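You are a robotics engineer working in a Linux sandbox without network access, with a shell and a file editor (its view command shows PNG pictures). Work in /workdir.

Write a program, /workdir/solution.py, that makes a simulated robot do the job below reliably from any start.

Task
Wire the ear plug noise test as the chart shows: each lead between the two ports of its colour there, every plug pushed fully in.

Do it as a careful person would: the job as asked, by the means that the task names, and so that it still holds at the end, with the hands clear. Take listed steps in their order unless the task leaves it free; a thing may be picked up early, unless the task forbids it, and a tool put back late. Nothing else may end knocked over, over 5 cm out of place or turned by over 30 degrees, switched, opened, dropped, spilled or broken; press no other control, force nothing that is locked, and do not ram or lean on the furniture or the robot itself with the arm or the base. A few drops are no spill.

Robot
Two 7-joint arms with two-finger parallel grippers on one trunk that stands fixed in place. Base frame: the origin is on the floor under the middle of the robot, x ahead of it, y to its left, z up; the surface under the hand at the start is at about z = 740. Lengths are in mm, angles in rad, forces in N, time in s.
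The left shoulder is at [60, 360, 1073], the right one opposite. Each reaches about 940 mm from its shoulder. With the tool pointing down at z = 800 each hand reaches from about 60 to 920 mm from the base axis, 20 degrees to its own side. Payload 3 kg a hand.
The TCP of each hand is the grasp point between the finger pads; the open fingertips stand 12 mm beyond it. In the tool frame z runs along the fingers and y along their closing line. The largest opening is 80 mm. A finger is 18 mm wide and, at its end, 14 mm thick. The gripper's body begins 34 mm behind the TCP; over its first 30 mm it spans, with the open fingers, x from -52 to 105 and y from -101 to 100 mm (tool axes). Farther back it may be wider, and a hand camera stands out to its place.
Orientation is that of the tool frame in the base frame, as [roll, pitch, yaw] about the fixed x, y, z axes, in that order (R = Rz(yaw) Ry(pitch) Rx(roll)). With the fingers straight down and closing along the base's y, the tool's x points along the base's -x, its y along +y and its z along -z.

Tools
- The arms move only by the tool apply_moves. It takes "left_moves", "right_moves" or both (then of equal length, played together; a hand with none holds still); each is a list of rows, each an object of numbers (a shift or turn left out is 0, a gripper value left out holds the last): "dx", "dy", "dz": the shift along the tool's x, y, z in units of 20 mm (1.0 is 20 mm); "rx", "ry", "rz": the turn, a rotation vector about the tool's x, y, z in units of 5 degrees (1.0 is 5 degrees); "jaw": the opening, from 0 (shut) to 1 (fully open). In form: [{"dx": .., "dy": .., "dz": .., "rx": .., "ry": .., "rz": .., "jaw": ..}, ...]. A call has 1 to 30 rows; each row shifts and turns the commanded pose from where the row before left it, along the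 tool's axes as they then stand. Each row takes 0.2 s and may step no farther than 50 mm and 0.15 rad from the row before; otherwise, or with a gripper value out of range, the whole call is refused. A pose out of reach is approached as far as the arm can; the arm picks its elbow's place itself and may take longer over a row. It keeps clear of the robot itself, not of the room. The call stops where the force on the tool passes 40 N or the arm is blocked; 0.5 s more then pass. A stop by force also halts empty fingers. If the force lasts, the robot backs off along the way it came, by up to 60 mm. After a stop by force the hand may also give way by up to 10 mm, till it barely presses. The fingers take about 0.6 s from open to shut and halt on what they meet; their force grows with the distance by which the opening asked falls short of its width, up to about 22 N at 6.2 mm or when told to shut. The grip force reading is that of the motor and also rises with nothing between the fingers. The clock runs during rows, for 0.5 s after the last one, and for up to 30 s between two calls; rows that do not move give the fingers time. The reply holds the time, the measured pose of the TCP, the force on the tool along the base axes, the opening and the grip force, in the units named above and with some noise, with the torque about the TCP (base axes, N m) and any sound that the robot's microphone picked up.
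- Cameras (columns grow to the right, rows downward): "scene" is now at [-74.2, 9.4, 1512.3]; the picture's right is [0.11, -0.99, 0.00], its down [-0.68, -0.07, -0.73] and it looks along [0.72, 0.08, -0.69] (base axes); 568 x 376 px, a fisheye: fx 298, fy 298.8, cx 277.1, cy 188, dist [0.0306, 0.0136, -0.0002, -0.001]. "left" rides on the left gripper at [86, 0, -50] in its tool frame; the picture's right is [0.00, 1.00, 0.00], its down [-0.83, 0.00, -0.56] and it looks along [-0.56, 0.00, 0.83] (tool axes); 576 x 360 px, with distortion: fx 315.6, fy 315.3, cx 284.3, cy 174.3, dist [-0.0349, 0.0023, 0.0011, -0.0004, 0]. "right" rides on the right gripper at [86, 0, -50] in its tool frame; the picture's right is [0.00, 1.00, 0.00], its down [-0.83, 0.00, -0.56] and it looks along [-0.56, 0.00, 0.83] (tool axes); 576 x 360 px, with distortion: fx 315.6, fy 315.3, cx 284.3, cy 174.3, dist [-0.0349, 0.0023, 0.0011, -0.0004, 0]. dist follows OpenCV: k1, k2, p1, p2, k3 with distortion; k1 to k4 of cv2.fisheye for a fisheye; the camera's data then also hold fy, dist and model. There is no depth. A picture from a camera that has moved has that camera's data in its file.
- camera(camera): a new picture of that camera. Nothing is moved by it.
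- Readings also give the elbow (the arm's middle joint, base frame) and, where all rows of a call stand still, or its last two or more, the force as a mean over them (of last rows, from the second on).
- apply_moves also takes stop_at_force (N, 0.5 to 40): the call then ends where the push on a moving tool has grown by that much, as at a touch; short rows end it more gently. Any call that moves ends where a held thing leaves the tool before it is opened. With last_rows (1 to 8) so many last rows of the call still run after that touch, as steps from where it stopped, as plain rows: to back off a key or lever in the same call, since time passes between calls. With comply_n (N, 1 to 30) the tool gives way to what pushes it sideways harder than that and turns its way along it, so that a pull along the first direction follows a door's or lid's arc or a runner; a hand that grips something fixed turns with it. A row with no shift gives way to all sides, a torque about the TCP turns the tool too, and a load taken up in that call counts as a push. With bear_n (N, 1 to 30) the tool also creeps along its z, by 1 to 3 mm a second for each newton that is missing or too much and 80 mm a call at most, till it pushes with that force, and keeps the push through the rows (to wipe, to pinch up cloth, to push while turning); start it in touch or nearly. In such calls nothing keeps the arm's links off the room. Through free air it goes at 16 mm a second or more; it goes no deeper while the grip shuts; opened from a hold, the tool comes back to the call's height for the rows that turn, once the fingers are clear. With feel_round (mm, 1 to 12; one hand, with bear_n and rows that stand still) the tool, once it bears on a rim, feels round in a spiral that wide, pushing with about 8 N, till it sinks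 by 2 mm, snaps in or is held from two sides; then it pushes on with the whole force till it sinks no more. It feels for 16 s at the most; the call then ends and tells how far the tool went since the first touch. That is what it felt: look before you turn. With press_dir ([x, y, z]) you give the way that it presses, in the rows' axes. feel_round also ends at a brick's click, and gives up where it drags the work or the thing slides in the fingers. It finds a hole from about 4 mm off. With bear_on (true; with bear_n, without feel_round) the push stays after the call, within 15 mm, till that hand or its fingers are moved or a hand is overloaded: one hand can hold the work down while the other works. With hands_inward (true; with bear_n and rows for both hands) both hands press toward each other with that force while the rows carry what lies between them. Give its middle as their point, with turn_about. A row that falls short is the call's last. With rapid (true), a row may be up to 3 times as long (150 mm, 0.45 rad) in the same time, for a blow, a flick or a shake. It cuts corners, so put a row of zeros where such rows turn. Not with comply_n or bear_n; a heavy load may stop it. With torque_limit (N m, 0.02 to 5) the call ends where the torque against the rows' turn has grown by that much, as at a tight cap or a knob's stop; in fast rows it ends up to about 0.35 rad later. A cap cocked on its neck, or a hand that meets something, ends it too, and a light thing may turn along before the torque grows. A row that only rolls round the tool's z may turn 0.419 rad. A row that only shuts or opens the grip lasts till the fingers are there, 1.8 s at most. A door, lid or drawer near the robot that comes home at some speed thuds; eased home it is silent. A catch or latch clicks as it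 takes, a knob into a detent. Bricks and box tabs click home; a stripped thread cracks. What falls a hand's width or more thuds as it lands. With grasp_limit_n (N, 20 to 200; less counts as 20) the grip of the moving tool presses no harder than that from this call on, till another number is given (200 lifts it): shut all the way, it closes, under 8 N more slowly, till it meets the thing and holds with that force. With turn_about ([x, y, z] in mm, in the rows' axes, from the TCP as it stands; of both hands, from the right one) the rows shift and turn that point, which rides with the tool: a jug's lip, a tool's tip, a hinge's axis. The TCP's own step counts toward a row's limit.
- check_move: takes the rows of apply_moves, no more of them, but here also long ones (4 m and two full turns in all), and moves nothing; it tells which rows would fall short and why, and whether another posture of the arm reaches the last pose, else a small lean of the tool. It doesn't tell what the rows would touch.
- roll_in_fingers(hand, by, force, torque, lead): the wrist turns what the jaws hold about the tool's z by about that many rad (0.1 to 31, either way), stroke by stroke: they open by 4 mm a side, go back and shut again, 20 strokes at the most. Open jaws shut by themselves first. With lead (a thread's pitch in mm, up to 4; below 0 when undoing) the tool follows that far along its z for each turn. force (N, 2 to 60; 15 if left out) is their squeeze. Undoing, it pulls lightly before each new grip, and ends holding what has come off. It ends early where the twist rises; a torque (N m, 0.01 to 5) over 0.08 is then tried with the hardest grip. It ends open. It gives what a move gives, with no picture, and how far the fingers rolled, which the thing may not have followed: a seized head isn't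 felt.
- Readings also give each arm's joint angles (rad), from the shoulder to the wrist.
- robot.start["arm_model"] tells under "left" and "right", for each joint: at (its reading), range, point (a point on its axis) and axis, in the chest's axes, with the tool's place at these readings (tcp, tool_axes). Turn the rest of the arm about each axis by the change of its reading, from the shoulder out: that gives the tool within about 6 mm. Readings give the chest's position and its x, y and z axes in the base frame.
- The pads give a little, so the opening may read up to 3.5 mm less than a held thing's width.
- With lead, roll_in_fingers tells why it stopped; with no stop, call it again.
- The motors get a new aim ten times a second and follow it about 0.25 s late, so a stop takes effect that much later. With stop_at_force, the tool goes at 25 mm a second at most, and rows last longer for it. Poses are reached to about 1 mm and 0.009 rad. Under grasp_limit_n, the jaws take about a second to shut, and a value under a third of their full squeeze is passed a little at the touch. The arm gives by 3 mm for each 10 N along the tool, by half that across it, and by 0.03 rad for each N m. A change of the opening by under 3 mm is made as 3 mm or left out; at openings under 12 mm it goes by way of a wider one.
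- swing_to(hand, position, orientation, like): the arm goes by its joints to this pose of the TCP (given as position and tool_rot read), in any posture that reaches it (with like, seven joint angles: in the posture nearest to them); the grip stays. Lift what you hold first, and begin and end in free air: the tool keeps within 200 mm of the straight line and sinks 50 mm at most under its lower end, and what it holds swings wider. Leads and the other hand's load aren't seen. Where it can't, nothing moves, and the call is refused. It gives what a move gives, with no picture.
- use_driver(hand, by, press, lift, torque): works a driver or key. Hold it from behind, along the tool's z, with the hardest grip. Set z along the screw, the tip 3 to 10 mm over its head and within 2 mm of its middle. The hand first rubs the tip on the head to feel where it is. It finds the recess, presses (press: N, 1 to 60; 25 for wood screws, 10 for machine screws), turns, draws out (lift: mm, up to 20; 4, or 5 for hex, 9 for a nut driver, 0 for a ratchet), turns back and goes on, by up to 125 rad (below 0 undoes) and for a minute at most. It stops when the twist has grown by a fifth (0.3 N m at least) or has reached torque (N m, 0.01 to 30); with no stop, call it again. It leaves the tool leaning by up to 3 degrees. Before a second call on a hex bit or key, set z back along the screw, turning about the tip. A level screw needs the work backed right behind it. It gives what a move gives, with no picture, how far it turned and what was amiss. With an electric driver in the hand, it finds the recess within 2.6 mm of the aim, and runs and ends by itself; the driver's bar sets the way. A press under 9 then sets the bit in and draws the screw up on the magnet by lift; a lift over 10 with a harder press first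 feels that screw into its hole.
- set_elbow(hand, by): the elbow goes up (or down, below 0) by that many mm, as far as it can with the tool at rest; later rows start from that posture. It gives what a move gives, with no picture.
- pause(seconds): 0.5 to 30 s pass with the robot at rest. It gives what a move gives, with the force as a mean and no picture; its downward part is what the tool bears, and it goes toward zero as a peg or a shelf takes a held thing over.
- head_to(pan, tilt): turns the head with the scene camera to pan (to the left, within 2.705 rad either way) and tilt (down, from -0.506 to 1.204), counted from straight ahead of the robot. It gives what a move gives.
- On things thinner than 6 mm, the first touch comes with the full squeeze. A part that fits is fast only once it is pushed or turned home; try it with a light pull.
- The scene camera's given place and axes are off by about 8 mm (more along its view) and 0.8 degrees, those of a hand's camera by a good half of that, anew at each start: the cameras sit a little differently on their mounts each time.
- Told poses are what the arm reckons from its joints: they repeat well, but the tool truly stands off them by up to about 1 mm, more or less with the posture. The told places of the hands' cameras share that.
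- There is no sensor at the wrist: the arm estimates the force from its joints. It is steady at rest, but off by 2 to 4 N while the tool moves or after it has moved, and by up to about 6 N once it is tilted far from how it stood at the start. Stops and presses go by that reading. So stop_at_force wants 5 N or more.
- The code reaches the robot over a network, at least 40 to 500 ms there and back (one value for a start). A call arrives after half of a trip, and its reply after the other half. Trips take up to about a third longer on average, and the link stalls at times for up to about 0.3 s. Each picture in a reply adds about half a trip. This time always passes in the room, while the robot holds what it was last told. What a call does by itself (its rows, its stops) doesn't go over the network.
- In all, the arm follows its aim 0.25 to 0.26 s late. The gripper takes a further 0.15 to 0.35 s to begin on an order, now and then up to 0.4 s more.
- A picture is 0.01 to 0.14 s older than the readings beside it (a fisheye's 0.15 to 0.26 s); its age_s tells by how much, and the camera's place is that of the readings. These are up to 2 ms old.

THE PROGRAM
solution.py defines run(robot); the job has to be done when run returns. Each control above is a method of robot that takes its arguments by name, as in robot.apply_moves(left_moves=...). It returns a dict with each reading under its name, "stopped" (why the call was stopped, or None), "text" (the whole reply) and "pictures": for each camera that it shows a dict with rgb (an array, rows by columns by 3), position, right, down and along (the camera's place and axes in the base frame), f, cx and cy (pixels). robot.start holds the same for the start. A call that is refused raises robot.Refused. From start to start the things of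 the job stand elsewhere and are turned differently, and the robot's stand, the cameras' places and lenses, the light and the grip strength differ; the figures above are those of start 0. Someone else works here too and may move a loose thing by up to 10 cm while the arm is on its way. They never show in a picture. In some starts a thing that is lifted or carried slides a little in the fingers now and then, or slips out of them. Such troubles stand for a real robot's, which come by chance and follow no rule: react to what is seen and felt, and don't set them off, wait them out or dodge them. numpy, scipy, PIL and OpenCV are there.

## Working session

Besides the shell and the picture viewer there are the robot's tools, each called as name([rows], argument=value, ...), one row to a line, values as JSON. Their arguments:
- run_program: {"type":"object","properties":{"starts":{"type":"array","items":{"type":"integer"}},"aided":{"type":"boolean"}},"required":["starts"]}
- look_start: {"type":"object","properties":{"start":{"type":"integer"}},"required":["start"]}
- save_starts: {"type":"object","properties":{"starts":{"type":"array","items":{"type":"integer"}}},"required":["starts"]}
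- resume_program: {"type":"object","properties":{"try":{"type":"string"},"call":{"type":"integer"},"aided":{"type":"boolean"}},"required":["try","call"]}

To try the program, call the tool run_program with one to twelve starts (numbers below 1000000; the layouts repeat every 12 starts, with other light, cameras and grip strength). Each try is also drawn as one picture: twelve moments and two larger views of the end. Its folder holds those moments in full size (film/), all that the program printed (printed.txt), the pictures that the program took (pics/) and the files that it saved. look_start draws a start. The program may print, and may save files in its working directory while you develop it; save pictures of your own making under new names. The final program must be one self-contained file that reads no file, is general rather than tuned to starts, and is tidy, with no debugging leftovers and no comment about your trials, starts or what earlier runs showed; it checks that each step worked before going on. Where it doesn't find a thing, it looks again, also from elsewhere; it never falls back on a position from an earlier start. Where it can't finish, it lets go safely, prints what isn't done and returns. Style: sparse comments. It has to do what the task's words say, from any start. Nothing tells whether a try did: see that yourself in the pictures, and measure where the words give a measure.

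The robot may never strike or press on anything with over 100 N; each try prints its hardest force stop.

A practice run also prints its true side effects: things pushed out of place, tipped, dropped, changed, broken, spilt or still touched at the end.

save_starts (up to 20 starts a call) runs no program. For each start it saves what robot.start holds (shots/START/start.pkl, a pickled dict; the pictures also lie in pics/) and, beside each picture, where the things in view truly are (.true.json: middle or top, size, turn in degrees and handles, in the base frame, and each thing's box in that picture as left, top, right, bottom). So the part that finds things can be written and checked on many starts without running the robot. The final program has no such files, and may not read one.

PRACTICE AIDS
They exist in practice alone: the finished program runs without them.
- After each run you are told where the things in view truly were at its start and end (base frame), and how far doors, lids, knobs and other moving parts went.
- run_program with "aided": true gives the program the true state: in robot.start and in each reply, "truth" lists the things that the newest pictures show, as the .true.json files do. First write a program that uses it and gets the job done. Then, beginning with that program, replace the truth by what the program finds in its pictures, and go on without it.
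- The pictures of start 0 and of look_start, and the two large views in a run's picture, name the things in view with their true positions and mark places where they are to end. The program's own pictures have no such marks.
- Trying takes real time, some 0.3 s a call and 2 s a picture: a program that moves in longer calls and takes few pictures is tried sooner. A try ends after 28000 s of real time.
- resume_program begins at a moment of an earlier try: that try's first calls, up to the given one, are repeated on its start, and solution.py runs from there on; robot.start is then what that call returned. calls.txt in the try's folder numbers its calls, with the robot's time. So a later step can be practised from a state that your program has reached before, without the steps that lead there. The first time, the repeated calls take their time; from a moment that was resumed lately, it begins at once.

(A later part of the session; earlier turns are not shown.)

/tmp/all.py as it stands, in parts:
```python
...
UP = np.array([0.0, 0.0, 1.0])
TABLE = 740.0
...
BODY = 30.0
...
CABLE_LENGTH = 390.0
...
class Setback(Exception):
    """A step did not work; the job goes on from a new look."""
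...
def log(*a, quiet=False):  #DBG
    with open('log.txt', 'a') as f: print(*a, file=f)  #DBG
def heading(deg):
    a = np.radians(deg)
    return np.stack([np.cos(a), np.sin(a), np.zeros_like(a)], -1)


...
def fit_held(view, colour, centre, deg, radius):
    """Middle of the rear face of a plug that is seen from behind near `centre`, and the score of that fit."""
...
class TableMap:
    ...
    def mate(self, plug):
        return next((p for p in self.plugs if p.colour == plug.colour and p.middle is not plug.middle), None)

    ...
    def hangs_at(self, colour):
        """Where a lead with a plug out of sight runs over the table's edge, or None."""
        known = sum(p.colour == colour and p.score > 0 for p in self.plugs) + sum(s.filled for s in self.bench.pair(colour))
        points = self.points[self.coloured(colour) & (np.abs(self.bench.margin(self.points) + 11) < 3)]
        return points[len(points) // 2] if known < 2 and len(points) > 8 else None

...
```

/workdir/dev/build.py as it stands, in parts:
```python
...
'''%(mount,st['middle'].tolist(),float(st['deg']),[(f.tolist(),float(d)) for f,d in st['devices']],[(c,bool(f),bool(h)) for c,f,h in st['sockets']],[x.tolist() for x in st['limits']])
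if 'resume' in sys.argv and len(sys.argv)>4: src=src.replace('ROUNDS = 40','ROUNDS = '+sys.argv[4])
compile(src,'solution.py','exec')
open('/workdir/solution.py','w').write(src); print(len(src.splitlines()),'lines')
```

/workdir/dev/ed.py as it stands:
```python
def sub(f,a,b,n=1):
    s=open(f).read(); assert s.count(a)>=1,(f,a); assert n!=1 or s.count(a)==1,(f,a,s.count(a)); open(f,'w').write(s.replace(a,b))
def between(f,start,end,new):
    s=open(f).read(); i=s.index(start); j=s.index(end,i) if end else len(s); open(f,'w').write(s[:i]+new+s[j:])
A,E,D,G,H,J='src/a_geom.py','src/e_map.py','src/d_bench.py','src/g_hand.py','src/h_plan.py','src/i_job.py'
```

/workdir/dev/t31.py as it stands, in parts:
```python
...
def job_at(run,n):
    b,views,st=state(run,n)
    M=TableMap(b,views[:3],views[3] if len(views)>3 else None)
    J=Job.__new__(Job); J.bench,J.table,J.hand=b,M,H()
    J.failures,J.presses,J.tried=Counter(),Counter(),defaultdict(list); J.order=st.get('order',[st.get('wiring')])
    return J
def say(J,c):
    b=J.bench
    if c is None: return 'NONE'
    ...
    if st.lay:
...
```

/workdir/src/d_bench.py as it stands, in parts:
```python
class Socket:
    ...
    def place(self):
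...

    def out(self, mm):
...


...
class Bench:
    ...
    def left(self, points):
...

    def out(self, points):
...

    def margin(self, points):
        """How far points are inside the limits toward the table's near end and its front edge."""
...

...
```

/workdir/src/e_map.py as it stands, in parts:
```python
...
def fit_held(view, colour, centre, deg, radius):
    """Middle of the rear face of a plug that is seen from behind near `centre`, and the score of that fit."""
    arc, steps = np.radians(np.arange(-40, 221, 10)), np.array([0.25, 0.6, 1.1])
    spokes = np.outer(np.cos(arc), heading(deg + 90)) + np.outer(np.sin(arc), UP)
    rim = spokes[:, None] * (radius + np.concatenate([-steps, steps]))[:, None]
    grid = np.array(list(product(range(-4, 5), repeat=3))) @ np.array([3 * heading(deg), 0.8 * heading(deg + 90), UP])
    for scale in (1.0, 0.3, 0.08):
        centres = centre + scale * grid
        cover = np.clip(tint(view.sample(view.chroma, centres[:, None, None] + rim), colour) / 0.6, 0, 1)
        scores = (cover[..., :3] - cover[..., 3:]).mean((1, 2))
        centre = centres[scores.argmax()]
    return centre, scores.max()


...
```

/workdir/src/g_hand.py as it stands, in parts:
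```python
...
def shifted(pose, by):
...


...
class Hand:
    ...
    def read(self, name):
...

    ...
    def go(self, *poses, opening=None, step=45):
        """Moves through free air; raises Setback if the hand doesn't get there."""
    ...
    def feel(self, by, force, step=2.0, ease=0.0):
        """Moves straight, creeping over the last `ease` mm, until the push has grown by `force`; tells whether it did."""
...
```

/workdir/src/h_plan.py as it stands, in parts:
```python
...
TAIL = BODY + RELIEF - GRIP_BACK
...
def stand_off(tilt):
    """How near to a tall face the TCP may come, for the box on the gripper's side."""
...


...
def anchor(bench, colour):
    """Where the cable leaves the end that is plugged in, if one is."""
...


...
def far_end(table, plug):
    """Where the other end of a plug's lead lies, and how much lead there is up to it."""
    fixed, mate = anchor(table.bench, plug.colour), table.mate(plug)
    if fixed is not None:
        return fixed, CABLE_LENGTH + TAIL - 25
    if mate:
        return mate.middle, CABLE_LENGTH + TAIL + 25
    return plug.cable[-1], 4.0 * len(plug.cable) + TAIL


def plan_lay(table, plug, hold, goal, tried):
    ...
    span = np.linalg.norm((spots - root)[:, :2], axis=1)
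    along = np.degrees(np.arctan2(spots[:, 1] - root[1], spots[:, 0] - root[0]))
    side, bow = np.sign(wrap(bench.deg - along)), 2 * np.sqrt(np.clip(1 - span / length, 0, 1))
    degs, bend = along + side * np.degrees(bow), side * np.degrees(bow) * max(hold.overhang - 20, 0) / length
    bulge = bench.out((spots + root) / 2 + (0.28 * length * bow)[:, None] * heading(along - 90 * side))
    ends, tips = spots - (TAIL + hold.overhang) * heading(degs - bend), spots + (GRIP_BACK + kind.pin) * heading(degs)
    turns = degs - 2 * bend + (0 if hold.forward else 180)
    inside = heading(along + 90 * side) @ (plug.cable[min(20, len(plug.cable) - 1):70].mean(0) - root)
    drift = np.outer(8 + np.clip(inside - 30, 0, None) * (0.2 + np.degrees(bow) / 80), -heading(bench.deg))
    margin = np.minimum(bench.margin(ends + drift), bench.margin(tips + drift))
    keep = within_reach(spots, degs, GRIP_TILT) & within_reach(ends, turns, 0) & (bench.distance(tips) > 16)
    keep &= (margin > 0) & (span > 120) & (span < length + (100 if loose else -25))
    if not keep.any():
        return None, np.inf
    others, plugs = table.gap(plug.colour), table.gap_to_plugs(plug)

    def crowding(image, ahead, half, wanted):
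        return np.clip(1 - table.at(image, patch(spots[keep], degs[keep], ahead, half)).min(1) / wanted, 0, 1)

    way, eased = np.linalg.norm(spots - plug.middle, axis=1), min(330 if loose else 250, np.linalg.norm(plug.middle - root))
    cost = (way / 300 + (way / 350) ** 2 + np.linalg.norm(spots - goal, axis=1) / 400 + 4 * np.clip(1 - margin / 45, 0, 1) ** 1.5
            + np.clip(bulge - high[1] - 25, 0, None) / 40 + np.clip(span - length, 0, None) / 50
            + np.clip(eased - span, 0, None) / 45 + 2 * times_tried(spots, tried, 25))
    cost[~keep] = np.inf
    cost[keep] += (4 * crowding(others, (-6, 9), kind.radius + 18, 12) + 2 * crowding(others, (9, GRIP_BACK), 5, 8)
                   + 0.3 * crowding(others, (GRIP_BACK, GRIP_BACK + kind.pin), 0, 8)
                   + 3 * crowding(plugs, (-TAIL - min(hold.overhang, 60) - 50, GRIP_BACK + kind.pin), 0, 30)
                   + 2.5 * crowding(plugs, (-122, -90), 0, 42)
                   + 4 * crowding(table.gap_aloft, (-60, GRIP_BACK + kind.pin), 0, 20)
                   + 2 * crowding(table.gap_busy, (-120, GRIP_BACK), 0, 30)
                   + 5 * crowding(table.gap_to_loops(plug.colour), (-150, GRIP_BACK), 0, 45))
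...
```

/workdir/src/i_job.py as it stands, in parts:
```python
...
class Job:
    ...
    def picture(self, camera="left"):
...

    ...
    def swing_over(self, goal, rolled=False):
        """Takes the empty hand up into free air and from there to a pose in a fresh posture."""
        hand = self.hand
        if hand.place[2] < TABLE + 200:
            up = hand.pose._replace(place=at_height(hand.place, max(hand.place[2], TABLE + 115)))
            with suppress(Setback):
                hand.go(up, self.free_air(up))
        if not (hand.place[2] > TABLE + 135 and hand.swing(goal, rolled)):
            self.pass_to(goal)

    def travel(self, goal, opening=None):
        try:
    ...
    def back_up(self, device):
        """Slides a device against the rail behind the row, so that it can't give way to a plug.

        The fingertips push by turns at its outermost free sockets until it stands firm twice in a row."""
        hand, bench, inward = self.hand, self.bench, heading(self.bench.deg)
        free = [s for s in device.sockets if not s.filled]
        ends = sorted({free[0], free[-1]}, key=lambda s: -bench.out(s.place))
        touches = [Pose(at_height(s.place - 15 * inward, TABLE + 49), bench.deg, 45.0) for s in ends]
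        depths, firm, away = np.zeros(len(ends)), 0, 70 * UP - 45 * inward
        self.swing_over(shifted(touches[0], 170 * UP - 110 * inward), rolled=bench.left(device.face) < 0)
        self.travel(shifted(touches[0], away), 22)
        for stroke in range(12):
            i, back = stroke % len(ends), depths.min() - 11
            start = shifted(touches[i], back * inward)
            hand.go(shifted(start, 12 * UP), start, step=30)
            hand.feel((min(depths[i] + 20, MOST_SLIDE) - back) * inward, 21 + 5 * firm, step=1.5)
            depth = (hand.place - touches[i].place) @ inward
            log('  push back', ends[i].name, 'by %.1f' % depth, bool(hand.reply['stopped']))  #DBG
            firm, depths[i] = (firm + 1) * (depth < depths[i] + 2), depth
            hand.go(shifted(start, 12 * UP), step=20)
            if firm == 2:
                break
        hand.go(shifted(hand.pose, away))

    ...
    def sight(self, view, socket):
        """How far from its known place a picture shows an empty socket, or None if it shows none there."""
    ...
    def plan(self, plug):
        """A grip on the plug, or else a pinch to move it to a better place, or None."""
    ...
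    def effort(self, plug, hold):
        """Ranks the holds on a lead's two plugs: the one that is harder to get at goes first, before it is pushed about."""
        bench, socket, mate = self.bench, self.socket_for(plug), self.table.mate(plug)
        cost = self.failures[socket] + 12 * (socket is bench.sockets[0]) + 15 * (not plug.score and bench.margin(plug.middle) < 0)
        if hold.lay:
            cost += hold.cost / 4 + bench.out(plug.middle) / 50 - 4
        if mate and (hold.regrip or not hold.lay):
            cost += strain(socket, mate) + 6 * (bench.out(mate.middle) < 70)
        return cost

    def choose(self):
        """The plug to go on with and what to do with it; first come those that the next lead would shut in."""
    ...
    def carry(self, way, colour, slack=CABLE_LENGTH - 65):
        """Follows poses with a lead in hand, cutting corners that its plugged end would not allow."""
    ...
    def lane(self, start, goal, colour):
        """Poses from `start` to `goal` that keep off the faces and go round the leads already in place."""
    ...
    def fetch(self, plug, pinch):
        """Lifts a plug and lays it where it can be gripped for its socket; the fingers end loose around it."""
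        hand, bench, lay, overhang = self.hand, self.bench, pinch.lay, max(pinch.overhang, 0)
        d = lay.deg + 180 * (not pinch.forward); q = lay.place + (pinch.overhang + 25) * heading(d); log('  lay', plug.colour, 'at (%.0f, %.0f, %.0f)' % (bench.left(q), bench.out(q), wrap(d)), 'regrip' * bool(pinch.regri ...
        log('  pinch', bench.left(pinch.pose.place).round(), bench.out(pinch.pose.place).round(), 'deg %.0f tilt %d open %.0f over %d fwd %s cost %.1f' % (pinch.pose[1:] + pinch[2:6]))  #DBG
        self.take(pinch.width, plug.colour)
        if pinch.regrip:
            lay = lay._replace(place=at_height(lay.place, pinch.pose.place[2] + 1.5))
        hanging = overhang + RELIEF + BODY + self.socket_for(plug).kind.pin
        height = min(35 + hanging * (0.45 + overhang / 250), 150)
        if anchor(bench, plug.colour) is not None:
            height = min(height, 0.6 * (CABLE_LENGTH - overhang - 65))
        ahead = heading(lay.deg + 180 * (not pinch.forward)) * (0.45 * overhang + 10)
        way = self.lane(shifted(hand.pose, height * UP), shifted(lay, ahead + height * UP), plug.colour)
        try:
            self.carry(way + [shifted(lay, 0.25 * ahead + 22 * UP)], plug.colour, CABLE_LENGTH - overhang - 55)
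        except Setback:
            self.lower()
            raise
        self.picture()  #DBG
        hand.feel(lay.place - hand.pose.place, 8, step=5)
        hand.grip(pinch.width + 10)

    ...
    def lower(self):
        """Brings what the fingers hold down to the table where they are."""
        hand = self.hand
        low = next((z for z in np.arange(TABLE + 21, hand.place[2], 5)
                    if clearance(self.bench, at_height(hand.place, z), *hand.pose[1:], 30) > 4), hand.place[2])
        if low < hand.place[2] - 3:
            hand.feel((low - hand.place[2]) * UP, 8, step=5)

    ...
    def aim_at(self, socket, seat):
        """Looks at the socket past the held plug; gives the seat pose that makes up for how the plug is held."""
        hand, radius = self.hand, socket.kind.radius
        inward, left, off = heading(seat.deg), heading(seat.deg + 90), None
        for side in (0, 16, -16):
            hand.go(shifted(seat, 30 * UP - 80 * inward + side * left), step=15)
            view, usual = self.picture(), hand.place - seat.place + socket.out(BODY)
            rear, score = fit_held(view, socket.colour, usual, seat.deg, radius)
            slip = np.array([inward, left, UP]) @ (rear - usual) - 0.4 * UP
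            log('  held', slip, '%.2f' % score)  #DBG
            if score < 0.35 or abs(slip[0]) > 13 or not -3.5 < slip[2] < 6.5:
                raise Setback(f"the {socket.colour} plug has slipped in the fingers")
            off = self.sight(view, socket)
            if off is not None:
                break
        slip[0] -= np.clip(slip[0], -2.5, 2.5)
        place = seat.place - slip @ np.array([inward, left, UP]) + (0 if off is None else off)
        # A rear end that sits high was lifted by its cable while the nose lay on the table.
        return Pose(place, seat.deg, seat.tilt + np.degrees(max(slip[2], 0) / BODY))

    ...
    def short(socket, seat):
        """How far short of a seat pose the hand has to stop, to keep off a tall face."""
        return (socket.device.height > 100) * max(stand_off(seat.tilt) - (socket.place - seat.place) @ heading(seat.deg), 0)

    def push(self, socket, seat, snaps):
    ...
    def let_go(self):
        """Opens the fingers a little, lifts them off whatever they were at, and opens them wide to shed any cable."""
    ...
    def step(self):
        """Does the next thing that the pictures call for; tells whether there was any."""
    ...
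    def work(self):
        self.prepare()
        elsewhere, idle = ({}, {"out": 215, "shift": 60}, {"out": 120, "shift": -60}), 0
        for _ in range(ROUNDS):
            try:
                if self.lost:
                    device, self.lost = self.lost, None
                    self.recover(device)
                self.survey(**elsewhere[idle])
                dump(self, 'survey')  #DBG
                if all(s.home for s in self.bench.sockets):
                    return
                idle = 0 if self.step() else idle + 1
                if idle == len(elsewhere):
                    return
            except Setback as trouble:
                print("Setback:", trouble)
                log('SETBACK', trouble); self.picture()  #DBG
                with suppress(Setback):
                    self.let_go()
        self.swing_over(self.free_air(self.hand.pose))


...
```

```bash
cd /workdir; cat > /tmp/e1.py <<'EOF'
exec(open('dev/ed.py').read())
sub(J,'''        way = self.lane(shifted(hand.pose, height * UP), shifted(lay, ahead + height * UP), plug.colour)
        try:
            self.carry(way + [shifted(lay, 0.25 * ahead + 22 * UP)], plug.colour, CABLE_LENGTH - overhang - 55)
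''','''        way = self.lane(shifted(hand.pose, height * UP), shifted(lay, ahead + height * UP), plug.colour)
        # A cable that is let go close to the table springs up between the fingers and catches on them.
        rise = (pinch.overhang >= 0) * (12 + overhang / 4)
        try:
            self.carry(way + [shifted(lay, 0.25 * ahead + max(22, rise + 8) * UP)], plug.colour, CABLE_LENGTH - overhang - 55)
''')
sub(J,"hand.feel(lay.place - hand.pose.place, 8, step=5)","hand.feel(lay.place + rise * UP - hand.pose.place, 8, step=5)")
sub(J,"np.arange(TABLE + 21, hand.place[2], 5)","np.arange(TABLE + (21 if hand.opening > 6 else 45), hand.place[2], 5)")
sub(J,'''        if mate and (hold.regrip or not hold.lay):
''','''        if mate and mate.score:
            cost += 6 * np.clip(1 - bench.margin(mate.middle) / 30, 0, 2)
        if mate and (hold.regrip or not hold.lay):
''')
EOF
python3 /tmp/e1.py; ls runs | tail -30; cat dev/lays2.py | head -40; cat dev/sum.py
```

```text
029_start72
029_start85
029_start86
029_start87
029_start88
029_start89
029_start90
029_start91
029_start92
029_start93
029_start94
029_start95
030_start92
031_start101
031_start102
031_start103
031_start105
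031_start106
031_start107
031_start87
031_start88
031_start92
031_start96
031_start97
031_start98
032_start97
033_start97
034_start97
035_start97
036_start96
import glob,re,sys,numpy as np,ast
rows=[]
for r in sorted(glob.glob('/workdir/runs/0[23]*')):
    n=int(r.split('/')[-1][:3])
    if n<int(sys.argv[1]) or n==30: continue
    try: L=[l.strip().replace('np.float64','') for l in open(r+'/log.txt') if l.startswith(('options','  lay','  pinch','limits','SETBACK','  grip','  pushed'))]
    except: continue
    lim=None
    for i,l in enumerate(L):
        if l.startswith('limits'): lim=[float(x) for x in re.findall(r'-?\d+\.?\d*',l)]
        if l.startswith('lay'):
            c=l.split()[1][0]; lay=np.array(ast.literal_eval(re.search(r'\(.*?\)',l)[0]),float)
            o=next((m for m in L[i::-1] if m.startswith('options')),None); a=next((m for m in L[i:] if m.startswith('options')),None)
            if not o or not a: continue
            B=[np.array(p[1:4],float) for p in ast.literal_eval(o[8:]) if p[0]==c]; Af=[np.array(p[1:4],float) for p in ast.literal_eval(a[8:]) if p[0]==c]
            if len(B)!=2: continue
            pn=L[i+1].split(); pp=np.array(pn[1:3],float); over=int(pn[10]); fwd=pn[12]
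            B.sort(key=lambda p:np.linalg.norm(p[:2]-pp)); me,mate=B
            rg='regrip' in l
            am=min(Af,key=lambda p:np.linalg.norm(p[:2]-mate[:2])) if Af else None
            al=min(Af,key=lambda p:np.linalg.norm(p[:2]-lay[:2])) if len(Af)==2 else None
            span=np.linalg.norm(lay[:2]-mate[:2])
            rows.append((span,'%s %s me %4d %3d mate %4d %3d lay %4d %3d %4d span %3d over %3d %s %s | mate d %s | laid d %s'%(r.split('/')[-1].replace('start',''),c,*me[:2],*mate[:2],*lay,span,over,fwd[0],'RG' if rg else '  ','GONE' if am is None else '%4d %4d'%tuple(am[:2]-mate[:2]),'-' if al is None else '%4d %4d'%tuple(al[:2]-lay[:2]))))
for s,l in sorted(rows): print(l)
import sys,glob,re
for d in sys.argv[1:]:
    for r in sorted(glob.glob('/workdir/runs/%s*'%d)):
        print('==',r.split('/')[-1])
        for l in open(r+'/log.txt'):
            l=l.rstrip().replace('np.float64','')
            if l.startswith('   play') and ('40 N' in l or 'blocked' in l): print(l[:260])
            elif l.startswith('   swing refused'): print(l[:200])
            elif l.startswith(('   play','  picture','   swing','  inspect ','MAP','  down')) and 'closer' not in l: continue
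            else: print(re.sub(r' +',' ',l).replace("'",'')[:330])
        print(open(r+'/printed.txt').read()[-700:])
```

```bash
cd /workdir; python3 dev/sum.py 031_start102 | grep -v "ring off\|push back\|shut in\|inspect closer\|^ push \[" | cut -c1-220 | head -90
```

```text
== 031_start102
row 20 [18.7 17.7 15.7 16.7 13.7 10.4 42.1 18.3 17.6 15.5 16.5 13.6 11.5 10.4 42.6 18.8 17. 18. 12. 10.8]
sockets [3, 6, 7, 6, 7, 6, 5, 5] mount [3.3645, -0.06316, -4.28491, -0.00639, 0.00799, -0.00214]
 test ears [823.8 181.2 780.4] -45.0
 level meter [671.9 43. 780.3] -45.0
 battery pack [541.2 -88. 780.3] -44.1
 speaker [903.4 303.2 780.6] -47.6
sockets [3, 4, 4, 5, 6, 8, 5, 5] mount [3.69317, 0.11179, -4.63551, -0.00528, 0.00755, -0.0026]
 test ears [824.4 181.1 780.5] -44.8
 level meter [672.6 42.8 780.5] -44.9
 battery pack [542.1 -88.4 780.4] -44.2
 speaker [924.2 281.4 780.5] -45.2
limits (array([-329., 35.]), array([451., 238.]))
options [(r, -235, 104, -136, 1, 0), (r, 224, 97, 42, 1, 0), (y, 311, 181, 46, 1, 0), (y, -145, 133, -134, 1, 0), (g, -63, 63, -146, 0, 0), (g, -236, 135, -130, 0, 0), (b, -251, 36, -133, 1, 0), (b, 209, 57, 48, 1, 0)]
 lay blue at (-203, 188, -142)
 pinch -154.0 42.0 deg -62 tilt 24 open 80 over 72 fwd True cost 7.2
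options [(r, 224, 97, 41, 2, 0), (r, -235, 104, -136, 2, 0), (y, 311, 181, 47, 2, 0), (y, -145, 132, -132, 2, 0), (g, -230, 136, -110, 1, 0), (g, -65, 37, -116, 1, 0), (b, -167, 243, 177, 0, 0), (b, 216, 49, 54, 0, 0)]
 lay blue at (172, 59, -18)
 pinch 137.0 43.0 deg -27 tilt 24 open 80 over 56 fwd True cost 4.5
   play 1 {} [803.1 222.8 755.1] F [-0.2  1.2 -2.6] op 47.5 q [ 0.1  1.   0.1  1.6  0.2  0.2 -0.5]  stopped in row 1 (left hand): the force on the tool passed its limit at 40 N (the readings are from after the stop); the
options [(r, -235, 104, -137, 2, 0), (r, 225, 99, 37, 2, 0), (y, 311, 181, 47, 2, 0), (y, -145, 132, -132, 2, 0), (g, -232, 141, -111, 0, 0), (g, -63, 32, -111, 0, 0), (b, 125, 102, -68, 0, 0), (b, 81, 267, -115, 0, 0)]
 lay blue at (67, 131, 38) regrip
 pinch 123.0 96.0 deg -70 tilt 0 open 22 over -32 fwd True cost 3.1
 regrip: off [0.1 1.2 0.7]
 grip blue 55.0 132.0 38 skew 108 tilt 31 behind 27 -> test ears LEFT back 0
 held [-16.6 0.7 -0.4] 0.65
 trouble with plug in hand: the blue plug has slipped in the fingers
SETBACK the blue plug has slipped in the fingers
options [(r, 228, 98, 39, 1, 0), (r, -231, 104, -137, 1, 0), (y, 309, 181, 46, 1, 0), (y, -146, 132, -131, 1, 0), (g, -232, 141, -109, 0, 0), (g, -62, 18, -95, 0, 0)]
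 lay red at (-108, 90, -82) regrip
 pinch -224.0 104.0 deg -138 tilt 0 open 22 over -17 fwd True cost 0.1
 regrip: off [-0.4 0.2 0.5]
 grip red -101.0 100.0 -82 skew 56 tilt 31 behind 27 -> level meter RIGHT back 0
 held [11.7 -0.3 1.5] 0.83
 poke 0 0 depth 8.0 side 0.1 up 0.8
 rock
 pushed level meter RIGHT snap slid 1.9 short 0.0 F [-1.8 2.3 -4.3]
options [(r, 239, 96, 41, 1, 0), (y, 310, 181, 46, 2, 0), (y, -146, 132, -131, 2, 0), (g, -231, 139, -106, 0, 0), (g, -63, 20, -93, 0, 0)]
 grip red 234.0 97.0 27 skew -15 tilt 31 behind 21 -> test ears RIGHT back 0
 held [-1.1 0.2 -0.6] 0.75
 held [-0.7 0.4 -0.3] 0.75
 poke 0 0 depth 7.8 side 0.3 up -0.4
 pushed test ears RIGHT snap slid -1.0 short 0.0 F [-2.1 -0.3 -2.4]
options [(y, 310, 181, 46, 1, 0), (y, -146, 132, -129, 1, 0), (g, -231, 139, -104, 0, 0), (g, -63, 21, -90, 0, 0)]
 lay green at (-44, 48, -61)
 pinch -30.0 53.0 deg -65 tilt 24 open 25 over 20 fwd True cost 1.8
options [(y, 309, 181, 46, 1, 0), (y, -147, 132, -126, 1, 0), (g, -233, 139, -90, 0, 0), (g, -40, 51, -67, 0, 0)]
 lay yellow at (17, 80, -57)
 pinch -144.0 133.0 deg -140 tilt 0 open 24 over -20 fwd True cost 1.8
options [(y, 378, 188, 61, 1, 0), (y, 22, 72, -37, 1, 0), (g, -231, 140, -98, 1, 0), (g, 1, 66, -78, 1, 0)]
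 lay green at (206, 128, 36)
 pinch 41.0 200.0 deg -16 tilt 8 open 15 over 124 fwd True cost 6.5
options [(y, 384, 188, 51, 1, 0), (y, 28, 96, -34, 1, 0), (g, -242, 204, -160, 0, 0), (g, 197, 114, 28, 0, 0)]
 grip green -233.0 199.0 -161 skew 0 tilt 31 behind 27 -> level meter POWER back 0
 held [-2.1 0.6 0.2] 0.71
 held [-1. 0.4 0.9] 0.71
 poke 0 0 depth 2.5 side 0.5 up -0.3
 again depth 4.7 False F [-1.1 -0.4 -2.2]
 pushed level meter POWER snap slid -0.4 short 0.0 F [-4.4 1.6 -3.6]
options [(y, 384, 188, 51, 1, 0), (y, 27, 96, -34, 1, 0), (g, 189, 111, 6, 0, 0)]
 grip green 180.0 118.0 6 skew 0 tilt 31 behind 27 -> battery pack POWER back 0
 held [-0.8 0.2 -1.6] 0.65
 held [-1. 0.6 -1.9] 0.65
 poke 0 0 depth 1.0 side -0.2 up 0.4
 again depth 1.0 True F [-0.6 0.6 -3.3]
 poke 0 -2.5 depth 1.3 side 0.9 up -0.2
 again depth 4.4 False F [-8.8 0.3 -5.5]
 rock
 rock
 rock
 pushed battery pack POWER slid -1.4 short 0.0 F [-0.9 -2. -5.9]
 new grip 1.4
 pushed battery pack POWER snap slid 4.7 short 0.0 F [-2.5 -1.2 -1.8]
options [(y, 384, 188, 50, 0, 0), (y, 28, 96, -34, 0, 0)]
 grip yellow 25.0 108.0 -33 skew 0 tilt 31 behind 27 -> level meter TONE back 0
 held [-3.2 0.5 -0.6] 0.68
 held [-3.4 0.2 0.2] 0.68
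 poke 0 0 depth 4.4 side 0.2 up -1.2
 again depth 8.4 False F [-10.2 2.1 -3.3]
 pushed level meter TONE snap slid -0.2 short 0.0 F [-3.7 0.9 -4. ]
options [(y, 370, 189, 44, 0, 0)]
 grip yellow 357.0 190.0 45 skew 0 tilt 31 behind 27 -> speaker INPUT back 0
 held [-2.2 -0.4 -0.9] 0.64
 poke 0 0 depth 6.2 side -0.2 up -0.7
 pushed speaker INPUT snap slid -0.1 short 0.0 F [ 1.1 -0.6 -3.1]
options []
options []
options []
Setback: the blue plug has slipped in the fingers
Not done: no plug is seated in test ears LEFT, level meter LEFT
```

```bash
cd /workdir; for r in runs/031_*; do grep -n "limit at 40 N" $r/log.txt | cut -c1-150 | sed "s|^|${r#runs/} |" | grep -v 031_start96 ; done | head -40
```

```text
031_start101 66:   play 21 {'stop_at_force': 21} [710.3 180.3 789.2] F [-1.1  0.4 -1.3] op 21.6 q [-0.5  1.1  1.   1.9  1.  -0.2 -2. ]  stopped in row 14 (left han
031_start102 170:   play 1 {} [803.1 222.8 755.1] F [-0.2  1.2 -2.6] op 47.5 q [ 0.1  1.   0.1  1.6  0.2  0.2 -0.5]  stopped in row 1 (left hand): the force on the
031_start103 141:   play 1 {} [700.3  98.2 754.7] F [ 0.7  1.3 -1.3] op 6.7 q [ 0.2  0.9  0.2  1.7  0.2  0.4 -1. ]  stopped in row 1 (left hand): the force on the 
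031_start106 69:   play 21 {'stop_at_force': 21} [662.7  94.6 791.6] F [0.2 2.  1.1] op 21.6 q [-0.7  1.3  1.   1.9 -2.2  0.3  0.9]  stopped in row 13 (left hand):
031_start106 74:   play 21 {'stop_at_force': np.int64(21)} [564.3 -29.7 791.6] F [-1.2  1.1 -0.2] op 21.4 q [-0.6  1.4  1.1  2.  -2.5  0.6  1.2]  stopped in row 17
031_start106 79:   play 21 {'stop_at_force': np.int64(21)} [665.9  91.7 789.5] F [0.  2.9 2.4] op 21.6 q [-0.7  1.3  1.   1.8 -2.2  0.3  0.9]  stopped in row 14 (l
031_start106 83:   play 21 {'stop_at_force': np.int64(21)} [568.  -30.1 790.8] F [-0.5  3.   1.8] op 21.6 q [-0.6  1.4  1.1  2.  -2.5  0.6  1.2]  stopped in row 13
031_start106 97:   play 23 {'stop_at_force': np.int64(21)} [675.   82.5 791.7] F [ 0.2  2.6 -0.3] op 21.6 q [-0.7  1.3  1.   1.8 -2.1  0.3  0.9]  stopped in row 15
031_start107 65:   play 24 {'stop_at_force': np.int64(21)} [713.7  40.6 791. ] F [ 1.3 -0.4 -1.3] op 22.6 q [-0.4  1.3  0.9  1.6 -1.9  0.2  0.7]  stopped in row 22
031_start87 58:   play 21 {'stop_at_force': 21} [561.2 -25.2 790.6] F [-0.1  0.2  0. ] op 21.8 q [-0.6  1.3  1.1  2.  -2.4  0.5  1.2]  stopped in row 15 (left han
031_start87 96:   play 21 {'stop_at_force': np.int64(21)} [747.2 136.  789.2] F [-1.   2.1  0.4] op 21.8 q [-0.2  1.   0.7  1.7  1.2 -0.1 -2. ]  stopped in row 16
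031_start87 219:   play 1 {} [469.3 -63.5 755.2] F [0.1 0.6 1. ] op 25.2 q [ 0.2  0.8  0.6  2.2  0.3 -0.2 -1.1]  stopped in row 1 (left hand): the force on the to
031_start88 62:   play 21 {'stop_at_force': np.int64(21)} [716.7 113.8 791.8] F [-1.7 -0.9  1.1] op 22.4 q [-0.6  1.3  0.9  1.7 -1.9  0.1  0.6]  stopped in row 18
031_start97 82:   play 21 {'stop_at_force': np.int64(21)} [733.6 208.1 789. ] F [1.3 0.1 1.1] op 22.5 q [-0.5  1.   0.9  1.9  0.8 -0.1 -1.8]  stopped in row 18 (l
031_start98 135:   play 21 {'stop_at_force': np.int64(21)} [515.5 -84.4 789.1] F [0.7 0.8 1.7] op 21.8 q [-0.4  1.3  1.1  2.  -2.5  0.6  1.4]  stopped in row 14 (
031_start98 201:   play 1 {} [780.6 233.7 753.3] F [-0.4  0.8  4.1] op 7.3 q [ 0.2  1.  -0.1  1.5  0.1  0.6 -0.3]  stopped in row 1 (left hand): the force on the 
```

```bash
cd /workdir; grep -h "push back" runs/031_start87/log.txt runs/031_start103/log.txt | head -50; grep -h -i "hardest" runs/031_*/*.txt | head -20; ls runs/031_start87
```

```text
  push back speaker INPUT by 4.8 True
  push back speaker INPUT by 11.3 True
  push back speaker INPUT by 11.3 True
  push back speaker INPUT by 11.3 True
  push back level meter POWER by 4.8 True
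  push back level meter TONE by 1.7 True
  push back level meter POWER by 19.8 False
  push back level meter TONE by 4.0 True
  push back level meter POWER by 19.8 True
  push back level meter TONE by 4.4 True
  push back test ears RIGHT by 1.2 True
  push back test ears LEFT by 5.2 True
  push back test ears RIGHT by 5.4 True
  push back test ears LEFT by 5.9 True
  push back test ears RIGHT by 13.2 True
  push back test ears LEFT by 8.6 True
  push back test ears RIGHT by 13.3 True
  push back test ears LEFT by 8.5 True
  push back battery pack POWER by 2.6 True
  push back battery pack POWER by 2.3 True
  push back battery pack POWER by 2.5 True
  push back speaker INPUT by 16.3 False
  push back speaker INPUT by 30.3 False
  push back speaker INPUT by 31.0 True
  push back speaker INPUT by 31.2 False
  push back level meter POWER by 1.6 True
  push back level meter TONE by 1.0 True
  push back test ears LEFT by -0.9 True
  push back test ears RIGHT by -0.4 True
  push back battery pack POWER by 11.8 True
  push back battery pack POWER by 19.5 True
  push back battery pack POWER by 19.2 True
  push back battery pack POWER by 19.2 True
calls.txt
film
film.png
log.txt
map01_survey.jpg
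map01_survey.pkl
map02_close.jpg
map02_close.pkl
map03_survey.jpg
map03_survey.pkl
map04_close.jpg
map04_close.pkl
map05_survey.jpg
map05_survey.pkl
map06_close.jpg
map06_close.pkl
map07_survey.jpg
map07_survey.pkl
map08_close.jpg
map08_close.pkl
map09_survey.jpg
map09_survey.pkl
map10_close.jpg
map10_close.pkl
map11_survey.jpg
map11_survey.pkl
map12_close.jpg
map12_close.pkl
map13_survey.jpg
map13_survey.pkl
map14_close.jpg
map14_close.pkl
map15_survey.jpg
map15_survey.pkl
map16_close.jpg
map16_close.pkl
map17_survey.jpg
map17_survey.pkl
map18_close.jpg
map18_close.pkl
map19_survey.jpg
map19_survey.pkl
pics
printed.txt
solution.py
```

```bash
cd /workdir; cat > /tmp/e2.py <<'EOF'
exec(open('dev/ed.py').read())
sub(H,'''    fixed, mate = anchor(table.bench, plug.colour), table.mate(plug)
    if fixed is not None:
        return fixed, CABLE_LENGTH + TAIL - 25
    if mate:
''','''    fixed, mate, edge = anchor(table.bench, plug.colour), table.mate(plug), table.hangs_at(plug.colour)
    if fixed is not None:
        return fixed, CABLE_LENGTH + TAIL - 25
    if edge is not None and plug.score:
        return edge, min(np.linalg.norm(plug.middle - edge) + 60, CABLE_LENGTH)
    if mate:
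''')
sub(H,'''    drift = np.outer(8 + np.clip(inside - 30, 0, None) * (0.2 + np.degrees(bow) / 80), -heading(bench.deg))
''','''    drift = 8 + 0.3 * max(hold.overhang - 25, 0) + np.clip(inside - 30, 0, None) * (0.2 + np.degrees(bow) / 80)
    drift = np.outer(drift, -heading(bench.deg))
''')
sub(H,'''np.linalg.norm(plug.middle - root))
    cost =''','''np.linalg.norm(plug.middle - root))
    if loose and plug.score and table.hangs_at(plug.colour) is not None:
        eased = length
    cost =''')
sub(E,"np.array([3 * heading(deg), 0.8","np.array([4 * heading(deg), 0.8")
between(J,"        inward, left, off = heading(seat.deg), heading(seat.deg + 90), None","        slip[0] -= np.clip",'''        inward, left, slip, off = heading(seat.deg), heading(seat.deg + 90), None, None
        for side in (0, 16, -16):
            hand.go(shifted(seat, 30 * UP - 80 * inward + side * left), step=15)
            view, usual = self.picture(), hand.place - seat.place + socket.out(BODY)
            rear, score = fit_held(view, socket.colour, usual, seat.deg, radius)
            shown = np.array([inward, left, UP]) @ (rear - usual) - 0.4 * UP
            log('  held', shown, '%.2f' % score)  #DBG
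            if slip is None and score > 0.35 and -18 < shown[0] < 13 and -3.5 < shown[2] < 6.5:
                slip = shown
            if off is None:
                off = self.sight(view, socket)
            if slip is not None and off is not None:
                break
        if slip is None:
            raise Setback(f"the {socket.colour} plug has slipped in the fingers")
''')
sub(J,'''        """How far short of a seat pose the hand has to stop, to keep off a tall face."""
        return (socket.device.height > 100) * max(stand_off(seat.tilt) - (socket.place - seat.place) @ heading(seat.deg), 0)
''','''        """How far short of a seat pose the hand has to stop, to keep off the device's face."""
        nearest = stand_off(seat.tilt) if socket.device.height > 100 else 15
        return max(nearest - (socket.place - seat.place) @ heading(seat.deg), 0)
''')
sub(J,"21 + 5 * firm, step=1.5)","21 + 5 * firm, step=1.1)")
sub(J,'''elsewhere, idle = ({}, {"out": 215, "shift": 60}, {"out": 120, "shift": -60}), 0
''','''elsewhere, idle, setbacks = ({}, {"out": 215, "shift": 60}, {"out": 120, "shift": -60}), 0, 0
''')
sub(J,'''                idle = 0 if self.step() else idle + 1
''','''                idle, setbacks = 0 if self.step() else idle + 1, 0
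''')
sub(J,'''                with suppress(Setback):
                    self.let_go()
        self.swing_over''','''                with suppress(Setback):
                    self.let_go()
                setbacks += 1
                if setbacks == MOST_SETBACKS:
                    break
        self.swing_over''')
sub(J,"ROUNDS = 40\n","ROUNDS = 40\nMOST_SETBACKS = 8\n")
EOF
python3 /tmp/e2.py && python3 dev/build.py; cat dev/t31.py; cat dev/t30.py | head -60
```

```text
1829 lines
# what would the job choose at these maps?  t31.py run n n ...
exec(open('/workdir/dev/off.py').read())
import time
class H:
    def can_reach(self,p): return True
def job_at(run,n):
    b,views,st=state(run,n)
    M=TableMap(b,views[:3],views[3] if len(views)>3 else None)
    J=Job.__new__(Job); J.bench,J.table,J.hand=b,M,H()
    J.failures,J.presses,J.tried=Counter(),Counter(),defaultdict(list); J.order=st.get('order',[st.get('wiring')])
    return J
def say(J,c):
    b=J.bench
    if c is None: return 'NONE'
    p,st=c; t='%s(%.0f,%.0f)'%(p.colour,b.left(p.middle),b.out(p.middle))
    if st.lay:
        lay=st.lay; d=lay.deg+180*(not st.forward); q=lay.place+(st.overhang+25)*heading(d)
        return 'fetch %s over %d tilt %d cost %.1f %s to (%.0f,%.0f,%.0f)'%(t,st.overhang,st.pose.tilt,st.cost,'REGRIP'*bool(st.regrip),b.left(q),b.out(q),wrap(d-b.deg))
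    return 'grip %s skew %.0f tilt %d behind %d -> %s'%(t,wrap(st.pose.deg-p.deg),st.pose.tilt,st.overhang+40,J.socket_for(p).name)
if __name__=='__main__':
  ims=[]
  for a in sys.argv[1:]:
    if '_' in a: run=a; continue
    t=time.time(); J=job_at(run,int(a)); c=J.choose(); b,M=J.bench,J.table
    print(run,a,' '.join('%s(%.0f,%.0f)%s%s'%(p.colour[0],b.left(p.middle),b.out(p.middle),'?'*(not p.score),'E%d'%M.enclosed(p) if M.enclosed(p) else '') for p in M.plugs),'|',''.join(k[0] for k in J.order),say(J,c),'%.1fs'%(time.time()-t))
    im=drawmap(M); I=lambda p: tuple(int(round(x)) for x in M.cell(p))
    for g in M.loops.values(): im[(g>0)&(g<1.5)]=(255,0,255)
    if c and c[1].lay:
        st=c[1]; d=st.lay.deg+180*(not st.forward); q=st.lay.place+(st.overhang+25)*heading(d)
        cv2.circle(im,I(st.pose.place),8,(255,0,255),2); cv2.arrowedLine(im,I(q-25*heading(d)),I(q+25*heading(d)),(0,255,255),2)
    cv2.putText(im,run[4:]+' '+a,(150,330),0,0.7,(255,255,255),2); ims.append(im[:340,130:1000])
  save('/tmp/m.png',cv2.resize(tile(ims,2),None,fx=.8,fy=.8,interpolation=cv2.INTER_AREA))
exec(open('/workdir/dev/lay12.py').read().split("if __name__")[0])
import time
class H:
    def can_reach(self,p): return True
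for s in map(int,sys.argv[1:]):
    M=layout(s); b=M.bench
    J=Job.__new__(Job); J.bench,J.table,J.hand=b,M,H(); b.limits=M.limits()
    J.failures,J.presses,J.tried=Counter(),Counter(),defaultdict(list); J.order=[]
    t=time.time()
    order=sorted({p.colour for p in M.plugs},key=J.turn)
    c=J.choose()
    print(s,'order',[(k,round(J.turn(k)[3])) for k in order],'%.1fs'%(time.time()-t))
    print('   ',' '.join('%s(%.0f,%.0f,%.0f)%s'%(p.colour[0],b.left(p.middle),b.out(p.middle),wrap(p.deg-b.deg),'G' if plan_grip(M,p) is not None else '') for p in M.plugs))
    if c is None: print('   NONE'); continue
    p,st=c
    if st.lay:
        lay=st.lay; d=lay.deg+180*(not st.forward); q=lay.place+(st.overhang+25)*heading(d)
        print('    wiring',J.order[0],'fetch',p.colour,'(%.0f,%.0f)'%(b.left(p.middle),b.out(p.middle)),'over',st.overhang,'cost %.1f'%st.cost,'REGRIP'*bool(st.regrip),'to (%.0f,%.0f,%.0f)'%(b.left(q),b.out(q),wrap(d-b.deg)))
    else: print('    wiring',J.order[0],'grip',p.colour,'(%.0f,%.0f)'%(b.left(p.middle),b.out(p.middle)),J.socket_for(p).name)
```

```bash
cd /workdir; timeout 500 python3 dev/t30.py 0 1 6 7 9 2>&1 | cut -c1-200; timeout 200 python3 dev/t31.py 031_start102 3 5 7 2>&1 | cut -c1-250
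```

```text
0 order [('red', 0), ('blue', 0), ('green', 1), ('yellow', 1)] 2.1s
    r(339,46,92) r(-120,40,-89) y(316,160,88)G y(-143,187,-94)G g(242,150,89) g(-217,157,-91)G b(178,51,90) b(-280,74,-92)
    wiring red fetch red (339,46) over 32.0 cost 3.9  to (227,98,53)
1 order [('blue', 0), ('red', 0), ('green', 1), ('yellow', 1)] 0.5s
    r(318,61,84) r(-139,71,-83) y(345,170,106)G y(-95,39,-78) g(250,222,119)G g(-194,158,-91)G b(-265,122,-96)G b(183,30,67)
    wiring blue fetch blue (183,30) over 24.0 cost 6.0  to (45,57,21)
6 order [('blue', 0), ('red', 0), ('green', 1), ('yellow', 1)] 2.7s
    r(224,100,89) r(-236,106,-91) y(310,184,92)G y(-146,135,-87) g(-64,65,-97) g(-237,137,-84) b(-251,38,-87) b(208,60,94)
    wiring blue fetch blue (208,60) over 48.0 cost 5.6  to (200,139,103)
7 order [('blue', 0), ('red', 0), ('green', 1), ('yellow', 1)] 1.6s
    r(-194,91,-87) r(265,106,91)G y(-249,194,-90)G y(210,191,90)G g(-288,140,-89)G g(171,137,90)G b(169,77,92) b(-291,75,-90)
    wiring blue fetch blue (-291,75) over 24.0 cost 7.4  to (-42,64,-9)
9 order [('blue', 0), ('red', 0), ('green', 1), ('yellow', 1)] 2.4s
    r(-290,111,-92)G r(169,98,89)G y(193,209,91)G y(-267,201,-89)G g(288,168,94)G g(-170,138,-87) b(-275,72,-92) b(184,51,89)
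    wiring blue fetch blue (-275,72) over 36.0 cost 4.5  to (-113,76,-36)
031_start102 3 r(224,97) r(-235,104) y(311,181) y(-145,132) g(-231,136) g(-65,37) b(-168,243) b(216,49) | brgy fetch blue(216,49) over 56 tilt 24 cost 5.0  to (142,62,19) 1.1s
031_start102 5 r(-235,103) r(225,98) y(311,181) y(-145,132) g(-232,141) g(-63,32) b(125,101) b(81,266)? | brgy fetch blue(125,101) over 12 tilt 8 cost 2.2  to (70,56,12) 1.4s
031_start102 7 r(228,98) r(-231,104) y(309,181) y(-146,132) g(-232,141) g(-62,18) | rgy fetch red(-231,104) over -14 tilt 24 cost 0.6 REGRIP to (-120,82,-37) 1.4s
```

```bash
cd /workdir; cat > /tmp/t.py <<'EOF'
import sys; sys.argv=['x']
src=open('/workdir/dev/t31.py').read().split("if __name__")[0]; exec(src)
for n in (3,5):
  J=job_at('031_start102',n); J.choose(); b=J.bench
  print(b.limits)
  for p in J.table.plugs:
    if p.colour=='blue':
        h=J.plan(p); print(round(b.left(p.middle)),round(b.out(p.middle)),p.score,b.margin(p.middle), say(J,(p,h)) if h else None, J.effort(p,h) if h else None)
EOF
python3 /tmp/t.py; timeout 200 python3 dev/t31.py 031_start102 1 3 5 7 >/dev/null
```

```text
(array([-329.,   35.]), array([451., 238.]))
-168 243 0.750661 -5.085904507034996 grip blue(-168,243) skew 0 tilt 31 behind 27 -> level meter LEFT 7.4984443374703815
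216 49 0.65939903 189.17232699352894 fetch blue(216,49) over 56 tilt 24 cost 5.0  to (142,62,19) 5.241085322316268
(array([-329.,   35.]), array([451., 238.]))
125 101 0.57817453 136.6991937011776 fetch blue(125,101) over 12 tilt 8 cost 2.2  to (70,56,12) -1.4209902969038275
81 266 0 -28.000000000000057 None None
```

View /tmp/m.png

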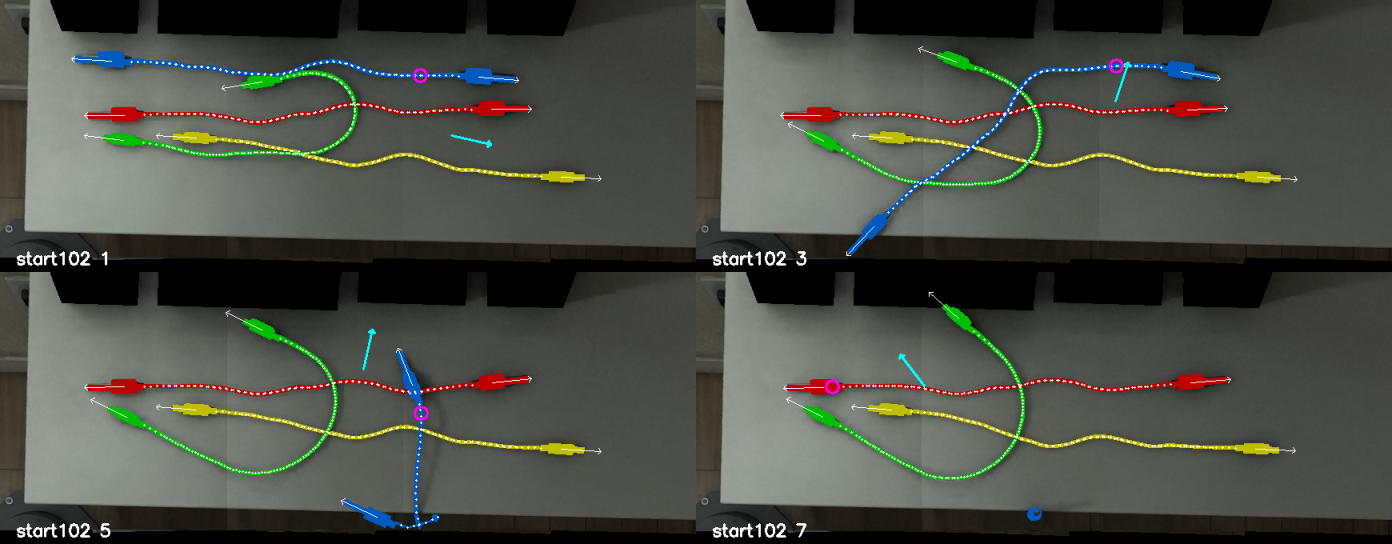

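```bash
cd /workdir; sed -i 's|cost += 6 \* np.clip(1 - bench.margin(mate.middle) / 30, 0, 2)|cost += 10 * np.clip(1 - bench.margin(mate.middle) / 30, 0, 2)|' src/i_job.py; python3 /tmp/t.py; python3 dev/build.py
```

```text
(array([-329.,   35.]), array([451., 238.]))
-168 243 0.750661 -5.085904507034996 grip blue(-168,243) skew 0 tilt 31 behind 27 -> level meter LEFT 7.4984443374703815
216 49 0.65939903 189.17232699352894 fetch blue(216,49) over 56 tilt 24 cost 5.0  to (142,62,19) 9.919205923254268
(array([-329.,   35.]), array([451., 238.]))
125 101 0.57817453 136.6991937011776 fetch blue(125,101) over 12 tilt 8 cost 2.2  to (70,56,12) -1.4209902969038275
81 266 0 -28.000000000000057 None None
1829 lines
```

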